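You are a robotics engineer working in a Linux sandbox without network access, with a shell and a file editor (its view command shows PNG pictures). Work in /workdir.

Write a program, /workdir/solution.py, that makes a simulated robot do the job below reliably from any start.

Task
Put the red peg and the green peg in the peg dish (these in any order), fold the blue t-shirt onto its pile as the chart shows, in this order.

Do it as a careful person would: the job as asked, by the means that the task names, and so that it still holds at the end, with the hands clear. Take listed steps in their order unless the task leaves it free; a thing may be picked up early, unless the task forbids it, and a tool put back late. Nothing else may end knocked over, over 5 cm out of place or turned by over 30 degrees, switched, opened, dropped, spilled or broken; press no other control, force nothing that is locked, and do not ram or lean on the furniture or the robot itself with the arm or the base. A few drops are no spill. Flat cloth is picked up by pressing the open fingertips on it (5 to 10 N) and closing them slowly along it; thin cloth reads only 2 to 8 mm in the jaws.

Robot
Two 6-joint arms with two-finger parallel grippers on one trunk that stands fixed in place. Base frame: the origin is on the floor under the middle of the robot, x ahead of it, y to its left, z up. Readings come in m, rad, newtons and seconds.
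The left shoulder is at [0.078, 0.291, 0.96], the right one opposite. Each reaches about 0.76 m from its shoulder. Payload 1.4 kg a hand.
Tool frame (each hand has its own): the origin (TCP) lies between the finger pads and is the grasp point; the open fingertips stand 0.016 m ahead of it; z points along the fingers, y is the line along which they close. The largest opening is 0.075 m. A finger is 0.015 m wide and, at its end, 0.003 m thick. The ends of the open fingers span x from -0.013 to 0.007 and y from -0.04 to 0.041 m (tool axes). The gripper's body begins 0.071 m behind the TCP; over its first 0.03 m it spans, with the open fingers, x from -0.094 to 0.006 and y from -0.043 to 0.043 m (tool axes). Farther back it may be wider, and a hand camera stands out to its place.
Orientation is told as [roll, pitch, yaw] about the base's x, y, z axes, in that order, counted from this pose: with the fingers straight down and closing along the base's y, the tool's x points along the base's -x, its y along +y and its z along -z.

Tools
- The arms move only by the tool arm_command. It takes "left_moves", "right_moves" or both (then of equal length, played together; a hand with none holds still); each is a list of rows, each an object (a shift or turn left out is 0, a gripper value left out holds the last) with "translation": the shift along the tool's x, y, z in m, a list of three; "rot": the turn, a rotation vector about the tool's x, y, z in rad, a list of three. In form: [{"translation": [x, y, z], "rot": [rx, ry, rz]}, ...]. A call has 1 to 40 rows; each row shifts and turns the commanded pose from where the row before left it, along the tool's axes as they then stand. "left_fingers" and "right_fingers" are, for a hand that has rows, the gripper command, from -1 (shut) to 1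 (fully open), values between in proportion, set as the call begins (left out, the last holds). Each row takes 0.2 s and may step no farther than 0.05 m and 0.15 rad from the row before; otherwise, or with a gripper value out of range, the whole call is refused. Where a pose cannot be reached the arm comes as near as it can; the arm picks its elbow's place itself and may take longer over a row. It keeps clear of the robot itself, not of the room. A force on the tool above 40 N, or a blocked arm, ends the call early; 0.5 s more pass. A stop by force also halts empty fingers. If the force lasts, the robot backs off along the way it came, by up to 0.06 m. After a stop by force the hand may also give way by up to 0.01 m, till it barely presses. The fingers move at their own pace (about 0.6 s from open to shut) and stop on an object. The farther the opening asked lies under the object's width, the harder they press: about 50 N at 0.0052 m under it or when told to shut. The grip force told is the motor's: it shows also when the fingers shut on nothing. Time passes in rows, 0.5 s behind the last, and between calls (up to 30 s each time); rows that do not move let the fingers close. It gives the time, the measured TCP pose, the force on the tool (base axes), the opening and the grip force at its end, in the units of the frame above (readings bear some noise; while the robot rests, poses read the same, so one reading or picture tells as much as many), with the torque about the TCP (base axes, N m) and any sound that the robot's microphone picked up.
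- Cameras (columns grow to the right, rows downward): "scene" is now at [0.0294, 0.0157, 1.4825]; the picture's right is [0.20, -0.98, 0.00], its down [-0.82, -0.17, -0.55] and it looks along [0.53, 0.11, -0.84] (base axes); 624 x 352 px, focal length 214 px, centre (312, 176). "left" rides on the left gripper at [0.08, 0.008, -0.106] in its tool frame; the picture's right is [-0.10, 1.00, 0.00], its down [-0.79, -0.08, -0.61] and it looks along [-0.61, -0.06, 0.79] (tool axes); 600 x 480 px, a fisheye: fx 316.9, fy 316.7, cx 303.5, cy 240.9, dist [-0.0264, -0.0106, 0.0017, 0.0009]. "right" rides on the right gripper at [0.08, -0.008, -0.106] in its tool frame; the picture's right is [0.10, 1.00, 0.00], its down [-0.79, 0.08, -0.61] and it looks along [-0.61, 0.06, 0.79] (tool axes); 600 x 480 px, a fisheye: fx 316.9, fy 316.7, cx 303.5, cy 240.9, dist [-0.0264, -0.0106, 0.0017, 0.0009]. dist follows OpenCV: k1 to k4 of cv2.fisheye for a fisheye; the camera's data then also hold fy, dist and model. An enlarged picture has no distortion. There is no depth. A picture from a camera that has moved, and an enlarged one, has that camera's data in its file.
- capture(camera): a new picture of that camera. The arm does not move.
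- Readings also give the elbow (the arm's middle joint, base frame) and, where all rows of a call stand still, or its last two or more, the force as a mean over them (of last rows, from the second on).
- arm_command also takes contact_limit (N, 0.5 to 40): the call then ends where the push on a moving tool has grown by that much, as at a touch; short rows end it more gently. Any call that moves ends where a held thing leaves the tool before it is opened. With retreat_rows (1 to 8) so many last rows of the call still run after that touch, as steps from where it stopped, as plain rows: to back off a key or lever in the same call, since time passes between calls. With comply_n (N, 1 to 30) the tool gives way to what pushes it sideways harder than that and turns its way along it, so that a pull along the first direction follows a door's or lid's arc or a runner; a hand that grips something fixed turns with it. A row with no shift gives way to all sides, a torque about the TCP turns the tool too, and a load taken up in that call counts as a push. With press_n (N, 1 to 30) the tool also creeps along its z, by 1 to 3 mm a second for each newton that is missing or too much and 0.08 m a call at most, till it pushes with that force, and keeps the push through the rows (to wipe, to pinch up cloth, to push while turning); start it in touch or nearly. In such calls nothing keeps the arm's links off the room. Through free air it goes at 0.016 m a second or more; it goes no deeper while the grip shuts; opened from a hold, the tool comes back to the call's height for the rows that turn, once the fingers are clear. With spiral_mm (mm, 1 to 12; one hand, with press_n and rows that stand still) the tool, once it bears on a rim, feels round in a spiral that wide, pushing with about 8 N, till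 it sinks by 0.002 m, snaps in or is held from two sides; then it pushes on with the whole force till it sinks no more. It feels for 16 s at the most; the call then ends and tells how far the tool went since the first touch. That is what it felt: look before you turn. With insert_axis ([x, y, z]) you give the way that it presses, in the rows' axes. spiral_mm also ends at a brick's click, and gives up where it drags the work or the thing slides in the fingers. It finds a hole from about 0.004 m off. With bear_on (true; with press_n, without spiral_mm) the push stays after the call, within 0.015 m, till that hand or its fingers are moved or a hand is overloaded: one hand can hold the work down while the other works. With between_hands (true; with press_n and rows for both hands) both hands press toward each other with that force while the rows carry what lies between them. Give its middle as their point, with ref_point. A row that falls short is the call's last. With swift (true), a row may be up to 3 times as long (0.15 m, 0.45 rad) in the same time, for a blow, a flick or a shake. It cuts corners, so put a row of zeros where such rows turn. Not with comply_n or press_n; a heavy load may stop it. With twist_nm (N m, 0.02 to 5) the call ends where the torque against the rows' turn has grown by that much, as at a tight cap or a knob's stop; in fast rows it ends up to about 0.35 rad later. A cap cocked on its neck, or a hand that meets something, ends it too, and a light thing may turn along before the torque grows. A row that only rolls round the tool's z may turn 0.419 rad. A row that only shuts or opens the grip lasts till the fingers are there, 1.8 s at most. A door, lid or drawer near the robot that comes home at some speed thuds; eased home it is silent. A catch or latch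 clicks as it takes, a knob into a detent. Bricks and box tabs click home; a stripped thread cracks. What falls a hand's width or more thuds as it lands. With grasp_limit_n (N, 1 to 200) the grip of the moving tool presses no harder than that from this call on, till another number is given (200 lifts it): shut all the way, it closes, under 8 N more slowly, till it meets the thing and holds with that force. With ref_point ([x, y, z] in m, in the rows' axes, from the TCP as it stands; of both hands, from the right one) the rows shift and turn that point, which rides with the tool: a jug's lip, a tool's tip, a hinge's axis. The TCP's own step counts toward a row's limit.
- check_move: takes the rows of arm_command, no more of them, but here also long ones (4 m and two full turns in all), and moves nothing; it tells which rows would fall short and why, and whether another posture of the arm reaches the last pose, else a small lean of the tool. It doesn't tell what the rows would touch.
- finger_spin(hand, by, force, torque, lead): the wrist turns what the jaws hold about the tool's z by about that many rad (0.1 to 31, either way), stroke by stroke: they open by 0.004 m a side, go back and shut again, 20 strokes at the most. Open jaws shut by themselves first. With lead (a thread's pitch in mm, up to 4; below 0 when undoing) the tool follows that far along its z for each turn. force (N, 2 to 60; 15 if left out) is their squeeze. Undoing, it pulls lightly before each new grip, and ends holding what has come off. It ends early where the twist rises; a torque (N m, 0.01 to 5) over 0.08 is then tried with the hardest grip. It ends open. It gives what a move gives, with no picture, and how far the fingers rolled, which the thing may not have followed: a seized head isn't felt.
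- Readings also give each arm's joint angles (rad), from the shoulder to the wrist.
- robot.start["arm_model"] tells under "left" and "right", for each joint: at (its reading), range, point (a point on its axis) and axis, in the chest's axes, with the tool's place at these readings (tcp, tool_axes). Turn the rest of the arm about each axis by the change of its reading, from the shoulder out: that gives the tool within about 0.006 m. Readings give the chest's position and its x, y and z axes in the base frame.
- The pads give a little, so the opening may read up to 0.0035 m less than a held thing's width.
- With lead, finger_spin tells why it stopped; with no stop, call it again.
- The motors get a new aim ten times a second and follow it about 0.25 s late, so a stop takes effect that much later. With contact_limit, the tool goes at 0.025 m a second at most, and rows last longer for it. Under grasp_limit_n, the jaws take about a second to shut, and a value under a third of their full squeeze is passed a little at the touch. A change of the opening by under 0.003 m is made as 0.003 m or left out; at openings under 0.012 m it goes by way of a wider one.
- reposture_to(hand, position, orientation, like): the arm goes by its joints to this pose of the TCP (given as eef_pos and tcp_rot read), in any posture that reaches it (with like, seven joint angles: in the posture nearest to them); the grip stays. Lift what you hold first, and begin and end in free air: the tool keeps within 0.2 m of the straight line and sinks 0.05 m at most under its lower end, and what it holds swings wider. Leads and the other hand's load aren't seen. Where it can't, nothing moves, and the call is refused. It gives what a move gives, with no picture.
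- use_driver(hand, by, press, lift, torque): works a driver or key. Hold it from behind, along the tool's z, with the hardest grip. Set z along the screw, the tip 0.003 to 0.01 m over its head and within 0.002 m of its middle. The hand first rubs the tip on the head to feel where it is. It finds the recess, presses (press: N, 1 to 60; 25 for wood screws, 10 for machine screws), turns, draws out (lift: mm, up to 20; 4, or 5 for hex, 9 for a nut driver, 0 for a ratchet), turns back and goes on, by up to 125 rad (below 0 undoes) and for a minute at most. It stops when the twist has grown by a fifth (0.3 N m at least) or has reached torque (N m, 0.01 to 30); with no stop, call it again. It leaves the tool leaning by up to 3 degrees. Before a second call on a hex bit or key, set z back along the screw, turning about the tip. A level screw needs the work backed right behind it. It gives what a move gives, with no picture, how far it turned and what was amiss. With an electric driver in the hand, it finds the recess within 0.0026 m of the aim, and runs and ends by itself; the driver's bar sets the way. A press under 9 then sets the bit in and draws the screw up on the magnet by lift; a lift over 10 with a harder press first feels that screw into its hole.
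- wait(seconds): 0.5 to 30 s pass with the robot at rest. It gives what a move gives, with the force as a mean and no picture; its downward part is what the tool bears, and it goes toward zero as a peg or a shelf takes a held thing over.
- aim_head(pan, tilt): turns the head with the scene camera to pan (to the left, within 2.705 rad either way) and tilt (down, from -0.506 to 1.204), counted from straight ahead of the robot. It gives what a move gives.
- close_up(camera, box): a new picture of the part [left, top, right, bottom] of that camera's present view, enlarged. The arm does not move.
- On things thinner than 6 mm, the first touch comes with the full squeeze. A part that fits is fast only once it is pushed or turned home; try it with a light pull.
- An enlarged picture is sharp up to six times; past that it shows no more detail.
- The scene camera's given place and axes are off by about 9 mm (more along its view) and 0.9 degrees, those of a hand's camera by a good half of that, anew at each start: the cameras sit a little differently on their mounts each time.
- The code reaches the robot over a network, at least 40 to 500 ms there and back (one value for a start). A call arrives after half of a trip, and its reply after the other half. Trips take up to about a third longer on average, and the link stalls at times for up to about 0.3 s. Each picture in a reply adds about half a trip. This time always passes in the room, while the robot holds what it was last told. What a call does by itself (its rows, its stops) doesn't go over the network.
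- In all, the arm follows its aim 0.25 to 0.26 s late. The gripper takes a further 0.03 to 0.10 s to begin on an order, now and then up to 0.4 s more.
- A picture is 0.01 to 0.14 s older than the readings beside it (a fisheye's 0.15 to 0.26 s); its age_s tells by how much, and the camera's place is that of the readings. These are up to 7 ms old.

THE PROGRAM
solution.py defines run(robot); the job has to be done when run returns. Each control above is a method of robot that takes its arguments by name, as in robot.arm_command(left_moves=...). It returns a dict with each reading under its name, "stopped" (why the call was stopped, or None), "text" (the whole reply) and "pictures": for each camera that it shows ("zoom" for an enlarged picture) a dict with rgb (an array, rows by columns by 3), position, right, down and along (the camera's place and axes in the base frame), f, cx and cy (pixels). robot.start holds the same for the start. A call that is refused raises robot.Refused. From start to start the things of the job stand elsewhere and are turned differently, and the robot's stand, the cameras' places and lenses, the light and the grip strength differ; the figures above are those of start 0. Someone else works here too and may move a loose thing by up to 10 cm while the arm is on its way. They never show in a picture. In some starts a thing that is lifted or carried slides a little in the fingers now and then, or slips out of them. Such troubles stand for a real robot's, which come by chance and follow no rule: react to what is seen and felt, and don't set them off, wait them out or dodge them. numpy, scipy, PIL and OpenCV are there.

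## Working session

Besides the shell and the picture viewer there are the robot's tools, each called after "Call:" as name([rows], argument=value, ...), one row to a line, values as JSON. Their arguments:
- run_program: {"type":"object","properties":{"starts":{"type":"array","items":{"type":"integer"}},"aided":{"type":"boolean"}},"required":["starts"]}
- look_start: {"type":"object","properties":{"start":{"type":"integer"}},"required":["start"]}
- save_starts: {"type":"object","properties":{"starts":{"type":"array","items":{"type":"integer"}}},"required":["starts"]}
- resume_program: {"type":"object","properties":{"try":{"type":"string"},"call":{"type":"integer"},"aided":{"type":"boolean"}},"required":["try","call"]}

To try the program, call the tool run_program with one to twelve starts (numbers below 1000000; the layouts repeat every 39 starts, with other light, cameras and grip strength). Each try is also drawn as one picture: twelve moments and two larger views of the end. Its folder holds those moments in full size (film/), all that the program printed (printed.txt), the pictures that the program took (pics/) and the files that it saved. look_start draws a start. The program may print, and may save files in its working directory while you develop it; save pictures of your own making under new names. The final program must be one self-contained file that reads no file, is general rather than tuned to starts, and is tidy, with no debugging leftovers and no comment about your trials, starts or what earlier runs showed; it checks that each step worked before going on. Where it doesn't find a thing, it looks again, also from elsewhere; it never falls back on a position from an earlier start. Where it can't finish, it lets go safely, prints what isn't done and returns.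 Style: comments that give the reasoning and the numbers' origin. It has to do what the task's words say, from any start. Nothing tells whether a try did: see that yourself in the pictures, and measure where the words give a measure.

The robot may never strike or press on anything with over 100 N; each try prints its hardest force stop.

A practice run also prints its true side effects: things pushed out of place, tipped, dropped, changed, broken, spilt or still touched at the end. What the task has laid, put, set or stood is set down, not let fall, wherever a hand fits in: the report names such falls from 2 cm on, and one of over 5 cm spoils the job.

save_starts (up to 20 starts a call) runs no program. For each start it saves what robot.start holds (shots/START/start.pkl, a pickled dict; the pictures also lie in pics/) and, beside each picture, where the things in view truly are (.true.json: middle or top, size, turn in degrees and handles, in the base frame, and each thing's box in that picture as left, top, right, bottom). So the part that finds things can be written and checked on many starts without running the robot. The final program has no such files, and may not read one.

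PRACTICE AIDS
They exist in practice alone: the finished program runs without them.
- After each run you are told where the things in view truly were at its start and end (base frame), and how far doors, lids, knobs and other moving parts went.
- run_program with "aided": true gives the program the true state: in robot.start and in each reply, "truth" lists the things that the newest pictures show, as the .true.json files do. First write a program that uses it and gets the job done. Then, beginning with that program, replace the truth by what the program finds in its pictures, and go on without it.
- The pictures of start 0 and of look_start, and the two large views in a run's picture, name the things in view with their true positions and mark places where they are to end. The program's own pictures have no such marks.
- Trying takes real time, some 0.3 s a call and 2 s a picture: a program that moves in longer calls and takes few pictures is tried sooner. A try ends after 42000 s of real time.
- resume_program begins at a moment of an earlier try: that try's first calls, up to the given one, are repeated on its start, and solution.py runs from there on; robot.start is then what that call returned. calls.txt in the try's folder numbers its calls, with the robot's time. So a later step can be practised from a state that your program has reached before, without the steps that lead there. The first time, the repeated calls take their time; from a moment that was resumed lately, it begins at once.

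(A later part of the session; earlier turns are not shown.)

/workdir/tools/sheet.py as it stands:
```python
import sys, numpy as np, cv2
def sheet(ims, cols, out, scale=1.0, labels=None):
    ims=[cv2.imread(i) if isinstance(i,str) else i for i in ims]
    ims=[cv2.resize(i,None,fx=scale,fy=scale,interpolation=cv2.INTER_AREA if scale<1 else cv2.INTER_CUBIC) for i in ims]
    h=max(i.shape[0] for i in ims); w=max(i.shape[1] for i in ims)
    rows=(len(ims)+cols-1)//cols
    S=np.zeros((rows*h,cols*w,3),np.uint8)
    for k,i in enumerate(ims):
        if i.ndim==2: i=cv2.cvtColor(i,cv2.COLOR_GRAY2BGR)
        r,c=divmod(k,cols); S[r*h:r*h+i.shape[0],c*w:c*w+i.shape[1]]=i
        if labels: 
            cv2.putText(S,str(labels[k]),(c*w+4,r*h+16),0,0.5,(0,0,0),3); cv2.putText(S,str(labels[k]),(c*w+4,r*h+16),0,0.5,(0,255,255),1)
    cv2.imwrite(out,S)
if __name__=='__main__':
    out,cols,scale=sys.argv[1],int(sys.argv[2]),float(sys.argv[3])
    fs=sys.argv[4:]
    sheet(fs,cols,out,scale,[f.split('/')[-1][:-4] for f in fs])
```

```bash
cd /workdir && cat p/i_fold.py e.py tools/dev.py; cat tools/gapfit4.py; cat /tmp/f6.py
```

```text
# ---------------------------------------------------------------- folding the shirt
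INSET = 0.017           # pinches lie this far inside an edge, so that both fingertips are on the cloth
BENDS = 0.048           # the bend at a fold and that under the fingers take up this much of a flap


def fold_over(body, ways, thickness):
    """Carry what the hands hold over an arc, by {hand: vector}, and let it go on cloth of some thickness.

    The fingers trail, which helps the held edge to turn over.
    """
    arc = np.array([[0.04, 0, 0.5], [0.16, 0, 0.9], [0.4, 0, 1], [0.7, 0.3, 0.95], [0.92, 0.7, 0.5], [1, 1, 0]])
    stops = {hand: at_height(body.tip(hand)[:2] + arc[:, :1] * way,
                             TABLE + 0.005 + arc[:, 1:] @ [thickness, np.clip(0.35 * length(way), 0.04, 0.11)])
             for hand, way in ways.items()}
    carry(body, stops, 0.2, np.outer(np.linspace(0.05, 0.15, len(arc)), unit(ways[LEFT])), swing=False)
    look(body, 'folded'); peek(body, BOTH)  #dev
    let_go(body, BOTH, 0.035 * unit(ways[LEFT]))
    body.park()


def fold_far_side(body, lie):
    """Fold the far side in by its hem corner and its sleeve, as far out on that as the hand reaches."""
    sleeve_hand = 1 - lie.hem_hand
    corner = chord(lie.cloth, lie.at(0.12, 0.2), lie.up)[0] + 0.022 * lie.up
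    corner = chord(lie.cloth, corner, lie.out)[1] - INSET * lie.out
    spots = [lie.at(out, up) for out, up in np.linspace([0.245, 0.305], [0.18, 0.335], 8)]
    spots = [within(lie.cloth, spot, 0.02 * (k == 0)) for k, spot in enumerate(spots)]
    sleeve = next((spot for spot in spots if length(spot + body.offset(sleeve_hand) - WAIST[sleeve_hand, :2]) < PINCH_REACH), spots[-1])
    points = pinch(body, lie.cloth, {lie.hem_hand: (corner, bearing(lie.out), 0.4),
                                     sleeve_hand: (sleeve, bearing(lie.out) + 0.6 * SIDE[sleeve_hand], 0.5)})
    fold_over(body, {hand: (BENDS - 2 * ((point - lie.fold) @ lie.inward - FOLDED_WIDTH)) * lie.inward
                     for hand, point in points.items()}, 0.012)


def lower_corners(cloth, up):
    """Picks at the two corners of the end opposite to up, the one nearer to the robot first,
    each with the side on which it lies; then the way up, the width and the length."""
    middle, up, wide, long = box_of(cloth, up)
    aside = across(up) * np.sign(across(up) @ middle)
    sides = chord(cloth, middle - (long / 2 - 0.035) * up, aside) + np.outer([INSET, -INSET], aside)
    corners = [chord(cloth, side, up)[0] + INSET * up for side in sides]
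    note('box', middle, np.degrees(bearing(up)), 'size', wide, long, 'fill', area(cloth) / wide / long, 'widths', np.array([length(np.diff(chord(cloth, middle + a * long * up, aside), axis=0))[0] for a in (-0.42, -0.2, 0, 0.2, 0.38)]))  #dev
    return corners, np.sign(across(up) @ aside) * np.array([-1, 1]), middle, up, wide, long


def fold_hem_up(body, stage, lie):
    """Fold the hem of the strip up to the shoulders; the hand that has to reach across takes the near corner."""
    cloth = stage.shirt(0.008)
    corners, sides, middle, up, wide, long = lower_corners(cloth, lie.up)
    if abs(wide - FOLDED_WIDTH) > TOLERANCE or abs(long - SHIRT_LENGTH) > 2 * TOLERANCE:
        raise Slip('the sides are not folded in neatly')
    hands = (1 - lie.hem_hand, lie.hem_hand)
    points = pinch(body, cloth, {hand: (corner, bearing(up) - 0.6 * side, 0.4) for hand, corner, side in zip(hands, corners, sides)},
                   TABLE + 0.006)
    # The next pinch draws some of the upper half round the fold, so that is made 0.01 m too near the neck.
    fold = long / 2 - (FOLDED_LENGTH - 0.01)
    fold_over(body, {hand: (2 * (fold - (points[hand] - middle) @ up) - BENDS) * up + 0.004 * side * across(up)
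                     for hand, side in zip(hands, sides)}, 0.022)
    return up


def fetch_pile(stage, package):
    """Draw the pile to where both hands reach all its corners, as near to its own place as can be."""
    pile, free = stage.pile, np.minimum(distance_to(package | stage.dish.map | stage.table.chart), stage.table.depth + 0.05)

    def cost(middle, angle):
        gap = sample(free, placed(pile.border[::4], middle, angle)).min(-1)
        total = (0.05 * pile.from_home(middle, angle) + beyond(middle[..., 0] - pile.home[0][0] - 0.02)
                 + beyond(0.035 - gap) + 3 * beyond(0.012 - gap))
        for hand in BOTH:
            far, near = np.moveaxis(placed(np.array([[0.125, 0.075], [-0.095, 0.075]]) * [1, SIDE[hand]], middle, angle), -2, 0)
            total += (0.4 * beyond(length(far - WAIST[hand, :2]) - 0.64) + 0.4 * beyond(length(near - WAIST[hand, :2]) - 0.52)
                      + beyond(0.3 - near[..., 0]))
        return total

    pile.beside = package
    pile.drag(cost)
    pile.beside = np.zeros(MAP_SHAPE, bool)


def put_on_pile(body, stage, up):
    """Hang the folded shirt up by its fold and lay it on the pile from the collar on, which turns it over."""
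    pile = stage.pile
    cloth = stage.shirt(0.012)
    corners, sides, middle, up, wide, long = lower_corners(cloth, up)
    if abs(wide - FOLDED_WIDTH) > TOLERANCE or abs(long - FOLDED_LENGTH) > 1.5 * TOLERANCE:
        raise Slip('the hem is not folded up neatly')
    fetch_pile(stage, cloth)
    collar, cloth = heading(pile.angle), cloth | pile.map
    del body.room.blocks['pile']
    # The corner on the left of the way up ends on the right of the way to the collar.
    hands = [RIGHT if side > 0 else LEFT for side in sides]
    spots = {hand: pile.middle - (FOLDED_LENGTH / 2 - 0.016) * collar + SIDE[hand] * (wide / 2 - INSET) * across(collar) for hand in BOTH}
    hover(body, cloth, {hand: (spots[hand], pile.angle, 0.7) for hand in BOTH}, PILE_TOP - 0.012, 0.05, 0.85)
    shifts = [offsets[-1] for offsets in body.offsets]
    points = pinch(body, cloth, {hand: (corner, bearing(up) - 0.25 * side, 0.55) for hand, corner, side in zip(hands, corners, sides)},
                   TABLE + 0.012, [(at_height(spots[hand], PILE_TOP), pile.angle + np.pi - bearing(up)) for hand in BOTH])
    note('fold reads', body.opening(LEFT), body.opening(RIGHT))  #dev
    hung = long - INSET + 0.008
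    ends = {hand: pile.middle + shifts[hand] - (FOLDED_LENGTH / 2 - 0.016) * collar
            + (0.004 * SIDE[hand] - (points[hand] - middle) @ across(up)) * across(collar) for hand in BOTH}
    carry(body, {hand: [at_height(points[hand] + body.offsets[hand][-1] + 0.03 * up, TABLE + 0.1),
                        at_height(points[hand] + body.offsets[hand][-1] + 0.14 * up, PILE_TOP + hung + 0.02),
                        at_height(ends[hand] + (hung + 0.015) * collar, PILE_TOP + hung + 0.03)] for hand in BOTH}, 0.2)
    look(body, 'package hung'); peek(body, BOTH)  #dev
    stops = np.array([[hung + 0.01, hung + 0.005, 0], [hung - 0.015, hung - 0.025, 0], [0.055, 0.5 * hung - 0.015, 0.1],
                      [0.012, 0.03, 0.35], [0.0, 0.014, 0.4]])
    carry(body, {hand: at_height(ends[hand] + stops[:, :1] * collar, PILE_TOP + stops[:, 1]) for hand in BOTH},
          0.15, -stops[:, 2:] * collar)
    look(body, 'package laid'); peek(body, BOTH)  #dev
    let_go(body, BOTH, -0.025 * collar)
    pile.top = PILE_TOP + 0.025
    body.room.put('pile', pile.map, pile.top)
    body.park()
    body.scene(pile.middle + 0.17 * heading(np.arange(8) * np.pi / 4)); tell(body, 'ON PILE'); note('pile was', pile.middle, np.degrees(pile.angle))  #dev


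def fold_shirt(body, stage):
    for _ in range(3):
        stage.clear()
        lie = spread_out(body, stage)
        try:
            fold_far_side(body, lie)
            return put_on_pile(body, stage, fold_hem_up(body, stage, lie))
        except Slip as slip:
            note('SLIP', slip)  #dev
            put_down(body, stage)
    raise Trouble('the shirt is not folded')


ROUNDS, PEEK, CAP = 12, True, 150
def zoom(body, pile, tag):
    body.park(); body.scene(pile.middle + 0.17 * heading(np.arange(8) * np.pi / 4)); tell(body, tag); slabs(body)
def main(robot):
    emu = "EMU" in globals(); flat = _os.environ.get('FLAT')
    if emu:
        for k, p in enumerate(EMU.pegs): p[0][:2] = np.array(EMU.L['dish'][:2]) + [0, 0.04 * k - 0.02]
    body = resumed(robot); table = Table(body); stage = Stage(body, table); pile = stage.pile
    if emu and flat:
        globals().update(TOLERANCE=0.06, ROUNDS=5)
        stage.clear(); EMU.cl.place(stage.at(0.01), bearing(int(flat) * stage.along), False); EMU.cl.settle(0.2)
    if not emu: stage.clear = lambda: None; globals().update(TOLERANCE=0.05, ROUNDS=3, CAP=75)
    fold_shirt(body, stage); slabs(body)
    stage.restore(); zoom(body, pile, 'restored')
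    del body.room.blocks['pile']
    for spot in placed(np.array([[0.05, 0.04], [0.05, -0.04], [-0.05, -0.04], [-0.05, 0.04]]), pile.middle, pile.angle):
        tip = at_height(spot + body.offset(RIGHT), PILE_TOP + 0.018)
        q = grips(body.room, RIGHT, tip, pile.angle, 1.5, 0.3)[1][0]
        body.transit({RIGHT: shifted(RIGHT, q, 0.05 * UP)}, opening=FULL_OPENING); peek(body, [RIGHT])
        body.press({RIGHT: tip}, 6.0); body.lead({RIGHT: [tip + 0.05 * UP]})
    zoom(body, pile, 'patted'); note('ALL DONE')
# ---- development only
import time as _time, builtins as _b, pickle as _pk, traceback as _tb
np.set_printoptions(precision=3, suppress=True, linewidth=220)
_log = open('log.txt', 'w')
_T0 = _time.time(); CAP = 55; import os as _os, re as _re; START = int(_re.findall(r'\d+', _os.getcwd())[-1])
def note(*a): _b.print('   #', *[round(float(x), 4) if isinstance(x, (float, np.floating)) else x for x in a], file=_log, flush=True)
def dump(name, img): cv2.imwrite(name + '.png', img)
class Spy:
    def __init__(s, r): s.r = r; s.start = r.start; s.Refused = r.Refused; s.n = 0; s.body = None; s.truth = r.start.get('truth'); s.cpu = _time.process_time()
    def __getattr__(s, name):
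        def call(**kw):
            if _time.time() - _T0 > CAP * 60: raise TimeoutError('dev cap')
            t = _time.time(); cpu = _time.process_time() - s.cpu; r = getattr(s.r, name)(**kw); s.n += 1; s.truth = r.get('truth', s.truth)
            hs = [h for h in HANDS if h + '_moves' in kw and h + '_eef_pos' in r]
            msg = f"{s.n:3d} t={r.get('t')} cpu {cpu:.1f} real {_time.time() - t:.0f} {name} " + ' '.join(f'{k}={len(v) if "moves" in k else round(v, 2) if isinstance(v, float) else v}' for k, v in kw.items())
            for h in hs: msg += f"\n      {h[0]} p={np.array(r[h + '_eef_pos'])} F={r[h + '_contact_force']} w={r[h + '_gripper_width']}"
            for l in r['text'].split('\n'):
                if l and not l.startswith(('t:', 'chest', 'head', 'left_', 'right_', 'left joints allow', 'right joints allow', 'stops so far')) and name not in ('capture', 'close_up'): msg += '\n      !! ' + l[:600]
            _b.print(msg, file=_log, flush=True); s.cpu = _time.process_time(); return r
        return call
def true(body, name='blue t-shirt'):
    return next((t for t in body.robot.truth or [] if t['name'] == name and 'centre' in t), None)
_send0 = Body._send
def _send1(s, path, hands, opening, **o):
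    ok = _send0(s, path, hands, opening, **o)
    note('lag mm', *[((s.pose(h)[0] - forward(h, s.aim[h])[0]) * 1000).round(0) for h in hands], 'mrad', *[((s.aim[h] - s.joints()[h]) * 1000).round(0) for h in hands]); return ok
Body._send = _send1
def run(robot):
    try: main(Spy(robot))
    except Exception: note(_tb.format_exc())
def look(body, tag):
    p = np.array([body.tip(h) for h in BOTH if np.abs(body.aim[h] - PARK[h]).max() > 0.2]); m = p.mean(0)
    c = body.wide.pixels(m - UP * max(m[2] - TABLE - 0.04, 0) / 2 + [0.04, 0, 0]); r = np.array([110, 62]) * (1.4 if m[2] > 1.05 else 1.0)
    body.robot.close_up(camera='scene', box=np.clip([c - r, c + r], 0, [624, 352]).astype(int).ravel().tolist()); tell(body, tag)
def tell(body, tag):
    t = true(body); note('TRUE', tag, t and {k: t.get(k) for k in ('own_corners', 'neck', 'lies_open', 'top_z', 'size', 'centre', 'yaw')}, 'tips', body.tip(0), body.tip(1))
PEEK = False
def peek(body, hands):
    if PEEK:
        for h in hands: body.robot.capture(camera=HANDS[h])
def resumed(robot):
    robot.start = dict(robot.start); robot.start['pictures'] = {h: robot.capture(camera=h)['pictures'][h] for h in HANDS}
    return Body(robot)
def slabs(body): note('TRUE', [(t['name'][:6], t['centre'], t.get('yaw', t.get('turn_deg'))) for t in body.robot.truth or [] if t['name'] in ('folded blue t-shirt', 'peg dish') and 'centre' in t])
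import sys,pickle; sys.path.insert(0,'/workdir/tools'); import prog, numpy as np
from scipy.optimize import minimize
G={}; prog.use(G,'e'); globals().update(G)
hit,ok,h0,o0=pickle.load(open('/workdir/sim/gaps2.pkl','rb'))
def Qp(h,p,r):
    ax=Rotation.from_euler('xyz',r).as_matrix()@DOWN; return inverse(h,np.array(p)+TIP*ax[:,2],ax)
new=np.array([[Qp(0,*l),Qp(1,*r)] for l,r in ((([0.310, 0.0027, 0.826],[0, -0.45, 0.55]),([0.478, -0.0068, 0.828],[0.0, 0.0, -0.92])),
 (([0.4184, -0.1244, 0.8413],[-0.248, -0.483, -0.735]),([0.2733, -0.0962, 0.8239],[-0.819, 0.811, 1.063])))])
def frames(h,q):
    tip,axes,balls=forward(h,q); e,w=balls[:,-5],balls[:,-1]
    out=at_height(heading(-SIDE[h]*q[:,0]),0.); y=np.cross(UP,out)
    link=lambda a:np.sin(a)[:,None]*out+np.cos(a)[:,None]*UP
    fz=link(q[:,1]+q[:,2]-ELBOW_ZERO); lz=link(q[:,1]+q[:,2]+q[:,3]); ny=np.cross(axes[...,2],np.cross(y,lz))
    F=[(tip,axes),(w,np.stack([np.cross(y,lz),y,lz],-1)),(w,np.stack([np.cross(y,fz),y,fz],-1)),(tip-axes@WRIST_TO_TIP,np.stack([np.cross(ny,axes[...,2]),ny,axes[...,2]],-1))]
    return np.stack([f[0] for f in F],1),np.stack([f[1] for f in F],1)
old=lambda Q:arm_gaps(forward(0,Q[:,0])[2],forward(1,Q[:,1])[2]).min((1,2))
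pc=lambda g:np.percentile(g,[0,5,25,50,75,90,97,100])
hit=np.r_[hit,h0]; ok=np.r_[ok[::2],o0]; ok=ok[old(ok)<0.015]; ok=ok[np.random.default_rng(0).permutation(len(ok))[:3500]]
Q=np.r_[hit,ok,new]; F=[frames(h,Q[:,h]) for h in BOTH]; n=len(hit); N=len(Q)
print(n,len(ok),'old hit',pc(old(hit)),'ok',np.percentile(old(ok),[0,1,5,25]),'new',old(new))
def gap(P,fr,grad=False,T=0.002):
    B=[F[h][0][:,fr]+np.einsum('nkij,kj->nki',F[h][1][:,fr],P[:,:3]) for h in BOTH]
    D=np.sqrt(np.maximum((B[0]**2).sum(-1)[:,:,None]+(B[1]**2).sum(-1)[:,None]-2*B[0]@np.swapaxes(B[1],1,2),1e-9)); g=(D-P[:,3,None]-P[:,3]).reshape(N,-1)
    k=g.argmin(1); v=g[np.arange(N),k]; i,j=k//len(P),k%len(P)
    if not grad: return v,i,j
    u=unit(B[0][np.arange(N),i]-B[1][np.arange(N),j]); fr=np.array(fr)
    return v,i,j,np.c_[np.einsum('ni,nij->nj',u,F[0][1][np.arange(N),fr[i]]),-np.ones(N)],np.c_[-np.einsum('ni,nij->nj',u,F[1][1][np.arange(N),fr[j]]),-np.ones(N)]
def fit(P0,fr,free,it=150,reg=0.003):
    def f(x):
        P=P0.copy(); P[free]=x/100; v,i,j,a,b=gap(P,fr,True); r=np.r_[v[:n]+0.002,np.minimum(v[n:-2],0),0,0]; w=np.r_[np.where(r[:n]>0,2,1),np.full(N-n,0.4)]
        s=np.sqrt(1+(r/0.006)**2); c=(w*(s-1)).sum(); d=w*r/0.006**2/s; Gd=np.zeros(P.shape); np.add.at(Gd,i,d[:,None]*a); np.add.at(Gd,j,d[:,None]*b)
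        dx=(P-P0)[free]; return c+reg*(dx**2).sum()/0.006**2,(Gd[free]+2*reg*dx/0.006**2)/100
    r=minimize(f,P0[free]*100,jac=True,method='L-BFGS-B',options=dict(maxiter=it)); P=P0.copy(); P[free]=r.x/100; return P,r.fun
def show(P,fr,c):
    g,i,j=gap(P,fr); print(round(c,1),'hit',pc(g[:n]),'ok',np.percentile(g[n:-2],[0,1,5]),'new',g[-2:],i[-2:],j[-2:],flush=True); return np.bincount(np.r_[i[:n],j[:n]],minlength=len(P))
if __name__=='__main__':
    P=np.r_[np.c_[TOOL_BALLS[:,:3],WIDE_RADII[:13]-0.008],[[0,0,-0.063*k,.05] for k in range(5)]]; fr=[0]*13+[2]*5
    free=np.zeros(P.shape,bool); free[:,3]=True
    P,c=fit(P,fr,free); show(P,fr,c); print(P[:,3])
    P,c=fit(P,fr,np.ones(P.shape,bool)); show(P,fr,c); rg=np.random.default_rng(0)
    for it in range(6):
        best=None
        for t in range(5):
            f=[0,0,1,3,3][t]; p=np.r_[rg.normal(size=3)*[0.04,0.015,0.03]+([-0.01,0,-0.12] if f==0 else 0),0.025]
            r=fit(np.vstack([P,p]),fr+[f],np.ones((len(P)+1,4),bool),40)
            if best is None or r[1]<best[1]: best=(*r,f)
        P,c=best[:2]; fr=fr+[best[2]]; cnt=show(P,fr,c)
    print(np.c_[fr,P,cnt]); pickle.dump((P,fr),open('/tmp/balls.pkl','wb'))
import sys; sys.path.insert(0,'/workdir/tools')
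import gapfit4; from gapfit4 import *
def fit(P0,fr,free,tie,it=400,wh=8):
    P=P0.copy(); m1=0; m2=0
    for k in range(it):
        v,i,j,a,b=gap(P,fr,True); r=np.r_[v[:n]+0.002,np.minimum(v[n:-2],0),np.maximum(v[-2:]+0.002,0)]; w=np.r_[np.where(r[:n]>0,wh,0.5),np.full(N-n-2,0.15),20,5]
        s=np.sqrt(1+(r/0.003)**2); d=w*r/0.003/s; g=np.zeros(P.shape); np.add.at(g,i,d[:,None]*a); np.add.at(g,j,d[:,None]*b); g+=60*(P-P0)
        for x,y in tie: t=g[x]+g[y]*[1,-1,1,1]; g[x]=t; g[y]=t*[1,-1,1,1]
        m1=0.8*m1+0.2*g; m2=0.97*m2+0.03*g*g; P-=free*0.001*min(1,2*(1-k/it))*m1/(np.sqrt(m2/(1-0.97**(k+1)))+1)
    return P,(w*(s-1)).sum()
P=np.r_[np.c_[TOOL_BALLS[:,:3],WIDE_RADII[:13]-0.008],[[0,0,-0.063*k,.05] for k in range(5)],[[-0.115,-0.06,-0.1,0.015],[-0.115,0.06,-0.1,0.015],[-0.09,0,-0.02,0.03],[-0.09,0,0.02,0.03],[-0.06,0,-0.215,0.06]]]; fr=[0]*13+[2]*5+[0,0,3,3,2]; P[10,3]=0.045
free=np.zeros(P.shape); free[:,3]=1; free[18:]=1; free[20:,1]=0
tie=[(3,4),(5,6),(7,8),(18,19)]
v=old(Q); print('old: hits>0',(v[:n]>0).mean(),'hits>.012',(v[:n]>0.012).mean(),'ok blocked',(v[n:]<0).mean())
for wh in (4,10):
    P1,c=fit(P,fr,free,tie,wh=wh); cnt=show(P1,fr,c); v=gap(P1,fr)[0]; print('hits>0',(v[:n]>0).mean(),'hits>.012',(v[:n]>0.012).mean(),'ok blocked',(v[n:]<0).mean())
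print(np.c_[fr,P1,cnt])
```

```bash
cd /workdir && cat rep.sh; ls runs | tail -20; ls runs/025*/pics | head -100; grep -n "TRUE\|box\|lie:" runs/025*/log.txt | cut -c1-330 | head -30
```

```text
#!/bin/bash
# rep.sh dir... : sheet of zooms + key notes
cd /workdir; F=""; for d in "$@"; do [ -d $d/pics ] && F="$F $(ls $d/pics/*zoom.png)" || F="$F $(ls $d/*zoom.png)"; echo "== $d"; grep -h "^ *[0-9]* t=.*close_up\|# lie\|SLIP\|# box\|# stage\|DONE\|# ROUND\|# hung\|Error\|Trouble\|# drag goal\|# push\|!! .*[Ss]top" $d/log.txt | grep -v "note(" | sed 's/   # //; s/ t=None.*//' | tr '\n' '|' | cut -c1-${W:-2500}; echo; done
rm -f view/a.png; python tools/sheet.py view/a.png ${C:-6} ${S:-0.36} $F
018_start19
019_start19
020_start19
020_start20
020_start21
021_start19
022_start12
022_start16
022_start17
022_start19
022_start28
022_start4
022_start6
022_start7
023_start19
024_start19
025_start19
026_start19
026_start20
026_start21
143_left.json
143_left.png
144_right.json
144_right.png
146_scene.json
146_scene.png
147_zoom.json
147_zoom.png
148_zoom.json
148_zoom.png
149_zoom.json
149_zoom.png
150_zoom.json
150_zoom.png
152_left.json
152_left.png
153_right.json
153_right.png
157_left.json
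157_left.png
158_right.json
158_right.png
160_scene.json
160_scene.png
161_zoom.json
161_zoom.png
163_zoom.json
163_zoom.png
166_left.json
166_left.png
167_right.json
167_right.png
170_zoom.json
170_zoom.png
172_left.json
172_left.png
173_right.json
173_right.png
176_left.json
176_left.png
177_right.json
177_right.png
180_zoom.json
180_zoom.png
181_left.json
181_left.png
182_right.json
182_right.png
185_left.json
185_left.png
186_right.json
186_right.png
188_zoom.json
188_zoom.png
191_right.json
191_right.png
192_left.json
192_left.png
195_right.json
195_right.png
196_left.json
196_left.png
198_zoom.json
198_zoom.png
199_left.json
199_left.png
200_right.json
200_right.png
204_left.json
204_left.png
205_right.json
205_right.png
207_zoom.json
207_zoom.png
214_zoom.json
214_zoom.png
222_zoom.json
222_zoom.png
225_left.json
225_left.png
226_right.json
226_right.png
239_left.json
239_left.png
240_right.json
240_right.png
242_zoom.json
242_zoom.png
244_left.json
244_left.png
248_left.json
248_left.png
251_scene.json
251_scene.png
252_zoom.json
252_zoom.png
254_zoom.json
254_zoom.png
256_right.json
256_right.png
7:  5 t=None cpu 0.4 real 2 close_up camera=scene box=[239, 146, 462, 258]
8:  6 t=None cpu 0.2 real 2 close_up camera=scene box=[350, 130, 496, 258]
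10:  7 t=None cpu 0.2 real 2 close_up camera=scene box=[152, 127, 296, 252]
13:  8 t=None cpu 0.2 real 2 close_up camera=scene box=[186, 130, 436, 266]
14:   # TRUE seen {'own_corners': [[0.491, 0.173, 0.742], [0.277, 0.215, 0.749], [0.31, -0.132, 0.745], [0.551, -0.153, 0.744]], 'neck': [0.301, -0.215, 0.742], 'lies_open': 0.74, 'top_z': 0.769, 'size': None, 'centre': [0.348, -0.023, 0.745], 'yaw': None} tips [0.163 0.474 1.024] [ 0.162 -0.474  1.022]
15:   # lie: misfit 0.0043 area 0.1126 flat True hem 0 turn -6.5031 straight 0.378 folds [0.113 0.096] neat True
47: 18 t=None cpu 0.0 real 8 close_up camera=scene box=[142, 8, 450, 182]
48:   # TRUE hung {'own_corners': [[0.679, 0.247, 1.074], [0.626, 0.242, 0.869], [0.612, -0.094, 0.798], [0.7, -0.102, 1.0]], 'neck': [0.707, -0.146, 1.028], 'lies_open': 0.21, 'top_z': 1.128, 'size': None, 'centre': [0.657, 0.021, 1.0], 'yaw': None} tips [0.664 0.234 1.113] [ 0.684 -0.13   1.108]
54: 20 t=None cpu 0.0 real 5 close_up camera=scene box=[194, 153, 414, 277]
55:   # TRUE laid {'own_corners': [[0.324, 0.226, 0.748], [0.512, 0.241, 0.743], [0.61, -0.09, 0.747], [0.427, -0.116, 0.75]], 'neck': [0.381, -0.192, 0.742], 'lies_open': 0.72, 'top_z': 0.774, 'size': None, 'centre': [0.4, 0.004, 0.745], 'yaw': None} tips [0.288 0.207 0.762] [ 0.306 -0.161  0.761]
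72: 26 t=None cpu 0.0 real 2 close_up camera=scene box=[186, 130, 436, 266]
73:   # TRUE seen {'own_corners': [[0.327, 0.225, 0.748], [0.511, 0.241, 0.743], [0.61, -0.09, 0.747], [0.428, -0.114, 0.75]], 'neck': [0.386, -0.192, 0.742], 'lies_open': 0.74, 'top_z': 0.764, 'size': None, 'centre': [0.4, 0.005, 0.745], 'yaw': None} tips [0.163 0.473 1.028] [ 0.16  -0.469  1.031]
74:   # lie: misfit 0.0048 area 0.1121 flat True hem 0 turn 0.8594 straight 0.396 folds [0.11  0.093] neat True
104: 35 t=None cpu 0.0 real 8 close_up camera=scene box=[183, 119, 403, 243]
105:   # TRUE folded {'own_corners': [[0.338, 0.23, 0.748], [0.451, 0.233, 0.761], [0.445, -0.086, 0.76], [0.429, -0.113, 0.745]], 'neck': [0.383, -0.189, 0.742], 'lies_open': 0.54, 'top_z': 0.782, 'size': None, 'centre': [0.384, 0.007, 0.748], 'yaw': None} tips [0.443 0.22  0.757] [ 0.418 -0.09   0.761]
124: 43 t=None cpu 0.0 real 2 close_up camera=scene box=[186, 130, 436, 266]
125:   # TRUE seen {'own_corners': [[0.339, 0.229, 0.748], [0.425, 0.235, 0.761], [0.427, -0.085, 0.756], [0.428, -0.113, 0.748]], 'neck': [0.383, -0.189, 0.742], 'lies_open': 0.53, 'top_z': 0.78, 'size': None, 'centre': [0.382, 0.007, 0.748], 'yaw': None} tips [0.163 0.469 1.028] [ 0.162 -0.47   1.029]
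126:   # box [0.388 0.02 ] -90.2865 size 0.187 0.4256 fill 0.9942 widths [0.189 0.193 0.187 0.183 0.175]
156: 52 t=None cpu 0.0 real 7 close_up camera=scene box=[236, 128, 456, 252]
157:   # TRUE folded {'own_corners': [[0.331, -0.112, 0.794], [0.438, -0.114, 0.777], [0.429, -0.081, 0.75], [0.432, -0.107, 0.745]], 'neck': [0.385, -0.182, 0.742], 'lies_open': 0.27, 'top_z': 0.798, 'size': None, 'centre': [0.385, -0.071, 0.753], 'yaw': None} tips [ 0.46  -0.135  0.773] [ 0.306 -0.111  0.775]
176: 60 t=None cpu 0.0 real 2 close_up camera=scene box=[186, 130, 436, 266]
177:   # TRUE seen {'own_corners': [[0.344, -0.173, 0.76], [0.45, -0.144, 0.788], [0.429, -0.081, 0.753], [0.431, -0.107, 0.748]], 'neck': [0.385, -0.182, 0.742], 'lies_open': 0.28, 'top_z': 0.789, 'size': None, 'centre': [0.385, -0.073, 0.753], 'yaw': None} tips [0.166 0.473 1.026] [ 0.16  -0.472  1.026]
178:   # box [ 0.394 -0.083] -89.7135 size 0.2002 0.2048 fill 0.9838 widths [0.199 0.199 0.199 0.199 0.199]
201: 66 t=None cpu 0.0 real 1 close_up camera=scene box=[321, 143, 473, 286]
231: 74 t=None cpu 0.0 real 1 close_up camera=scene box=[327, 142, 479, 283]
297: 92 t=None cpu 0.0 real 1 close_up camera=scene box=[186, 130, 436, 266]
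298:   # TRUE seen {'own_corners': [[0.344, -0.173, 0.76], [0.45, -0.144, 0.788], [0.429, -0.081, 0.753], [0.431, -0.107, 0.748]], 'neck': [0.385, -0.182, 0.742], 'lies_open': 0.28, 'top_z': 0.789, 'size': None, 'centre': [0.385, -0.073, 0.753], 'yaw': None} tips [0.162 0.47  1.025] [ 0.161 -0.472  1.024]
299:   # lie: misfit 0.015 area 0.0414 flat False hem 1 turn 29.4787 straight 0.092 folds [ 0.114 -0.012] neat False
331:101 t=None cpu 0.0 real 8 close_up camera=scene box=[206, 53, 514, 227]
332:   # TRUE hung {'own_corners': [[0.369, -0.162, 1.146], [0.416, -0.24, 1.05], [0.475, -0.126, 0.935], [0.418, -0.123, 1.058]], 'neck': [0.36, -0.15, 1.001], 'lies_open': 0.12, 'top_z': 1.289, 'size': None, 'centre': [0.401, -0.143, 1.119], 'yaw': None} tips [ 0.392 -0.127  1.271] [ 0.161 -0.472  1.023]
```

```bash
cd /workdir && P=runs/025_start19/pics; python tools/sheet.py view/a.png 3 0.7 $P/170_zoom.png $P/180_zoom.png $P/188_zoom.png $P/198_zoom.png $P/207_zoom.png $P/222_zoom.png
```

```text
(no output)
```

View /workdir/view/a.png

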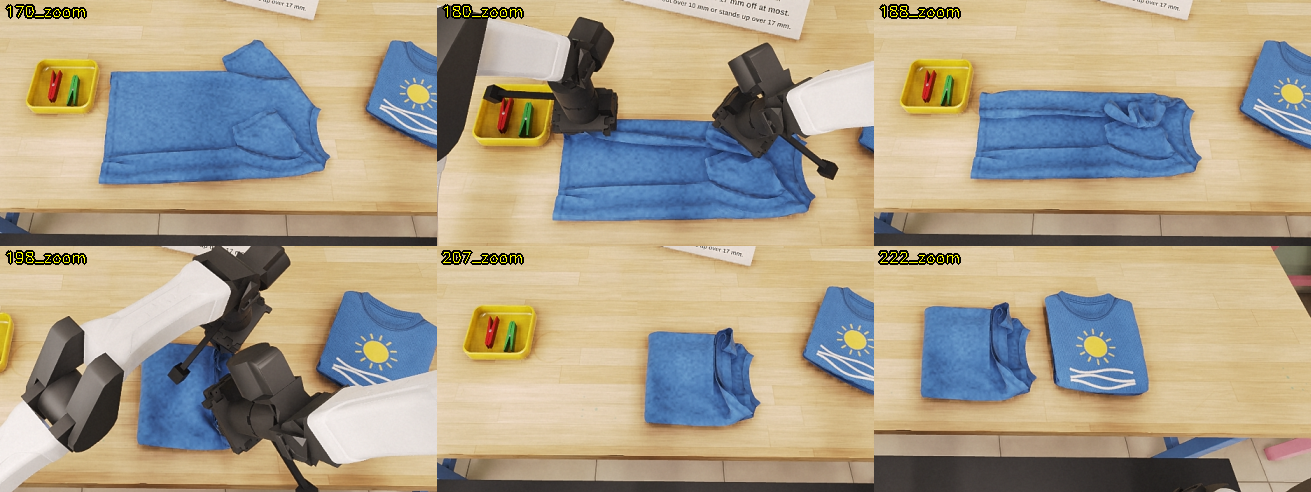

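```bash
cd /workdir && P=runs/025_start19/pics; python tools/sheet.py view/a.png 4 0.55 $P/176_left.png $P/181_left.png $P/185_left.png $P/195_right.png $P/177_right.png $P/182_right.png $P/186_right.png $P/196_left.png $P/199_left.png $P/204_left.png $P/200_right.png $P/205_right.png; sed -n 75,125p runs/025_start19/log.txt | cut -c1-200
```

```text
   # transit fault 0.0
 27 t=195.8 cpu 0.3 real 8 arm_command left_moves=10 left_fingers=0.07 right_moves=10 right_fingers=0.07 swift=True
      l p=[0.521 0.218 0.831] F=[-0.9, -0.3, 0.3] w=0.0403
      r p=[ 0.575 -0.091  0.835] F=[-8.6, -4.0, -1.2] w=0.04
   # lag mm [4. 3. 8.] [-4.  8. 11.] mrad [ 10.   3.  28. -22.   2.  -8.] [-15.  41. -37.  11.  -3. -14.]
 28 t=None cpu 0.0 real 2 capture camera=left
   # mount 0 [ 3.475 -3.446  1.836]
   # shift [-0.013  0.   ] misfit 0.0184
   # hover 0 [0.521 0.217] closing 0.8594 tilt 0.0
 29 t=None cpu 0.1 real 3 capture camera=right
   # mount 1 [10.27  -0.548 -0.623]
   # shift [-0.015  0.009] misfit 0.03
   # hover 1 [ 0.586 -0.098] closing 142.3894 tilt 0.375
   # press fault 0.0012
 30 t=199.3 cpu 0.1 real 27 arm_command left_moves=9 right_moves=9
      l p=[0.512 0.219 0.758] F=[2.7, -0.4, 7.4] w=0.0403
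      r p=[ 0.562 -0.093  0.758] F=[-0.4, 0.3, 5.7] w=0.0396
   # lag mm [23.  3. 28.] [23. 14. 37.] mrad [  9.  37.  53. -28. -27.   1.] [-6. 61. 20. 21.  8. -1.]
 31 t=201.2 cpu 0.0 real 39 arm_command left_moves=3 left_fingers=-1.0 right_moves=3 right_fingers=-1.0
      l p=[0.509 0.22  0.758] F=[0.6, -0.9, 7.1] w=0.0022
      r p=[ 0.559 -0.092  0.757] F=[-0.1, 0.0, 6.9] w=0.0037
   # lag mm [19.  4. 28.] [20. 15. 37.] mrad [  9.  37.  50. -37. -26.  -4.] [-7. 58. 26.  9. 14. -5.]
 32 t=None cpu 0.0 real 8 capture camera=left
 33 t=None cpu 0.0 real 12 capture camera=right
   # lead fault 0.0003
 34 t=204.1 cpu 0.0 real 79 arm_command left_moves=7 right_moves=7
      l p=[0.441 0.22  0.773] F=[3.0, -0.1, -0.8] w=0.0022
      r p=[ 0.412 -0.094  0.775] F=[1.1, 0.3, 1.6] w=0.0037
   # lag mm [5. 3. 5.] [ 3.  7. 10.] mrad [ 18.  -2.  31. -32.  13.  11.] [-10.  17.  19. -20.   1.   1.]
 35 t=None cpu 0.0 real 8 close_up camera=scene box=[183, 119, 403, 243]
   # TRUE folded {'own_corners': [[0.338, 0.23, 0.748], [0.451, 0.233, 0.761], [0.445, -0.086, 0.76], [0.429, -0.113, 0.745]], 'neck': [0.383, -0.189, 0.742], 'lies_open': 0.54, 'top_z': 0.782, 'size'
 36 t=None cpu 0.0 real 11 capture camera=left
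 37 t=None cpu 0.0 real 8 capture camera=right
 38 t=206.4 cpu 0.0 real 26 arm_command left_moves=3 left_fingers=-0.47 right_moves=3 right_fingers=-0.47
      l p=[0.44  0.22  0.773] F=[1.4, -0.9, -0.8] w=0.0204
      r p=[ 0.409 -0.097  0.773] F=[1.0, -0.9, 0.2] w=0.0196
   # lag mm [5. 3. 4.] [-0.  5.  7.] mrad [ 16.  -2.  28. -29.  11.   4.] [-10.  18.   6. -16.   1.   0.]
   # lead fault 0.0006
 39 t=208.0 cpu 0.0 real 28 arm_command left_moves=4 right_moves=4
      l p=[0.407 0.221 0.826] F=[-1.6, 0.7, -2.5] w=0.0204
      r p=[ 0.371 -0.093  0.828] F=[0.8, -0.6, -1.1] w=0.0196
   # lag mm [ 1.  6. -3.] [-1.  3.  1.] mrad [ 18. -17.  12. -10.   3.   3.] [-11.   1.  -2.   5.  -5.  -2.]
 40 t=None cpu 0.0 real 7 capture camera=left
 41 t=None cpu 0.0 real 6 capture camera=right
   # transit fault 0.0
 42 t=211.3 cpu 0.0 real 12 arm_command left_moves=9 right_moves=9 swift=True
      l p=[0.162 0.466 1.044] F=[0.4, -1.4, -1.6] w=0.0204
      r p=[ 0.16  -0.467  1.045] F=[0.3, 1.1, -2.5] w=0.0196
   # lag mm [ 2. -1.  2.] [-0.  2.  0.] mrad [-11.   6.   3.  -0.  -2. -14.] [-6.  1.  0. -7. -3. -2.]
 43 t=None cpu 0.0 real 2 close_up camera=scene box=[186, 130, 436, 266]
   # TRUE seen {'own_corners': [[0.339, 0.229, 0.748], [0.425, 0.235, 0.761], [0.427, -0.085, 0.756], [0.428, -0.113, 0.748]], 'neck': [0.383, -0.189, 0.742], 'lies_open': 0.53, 'top_z': 0.78, 'size':
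```

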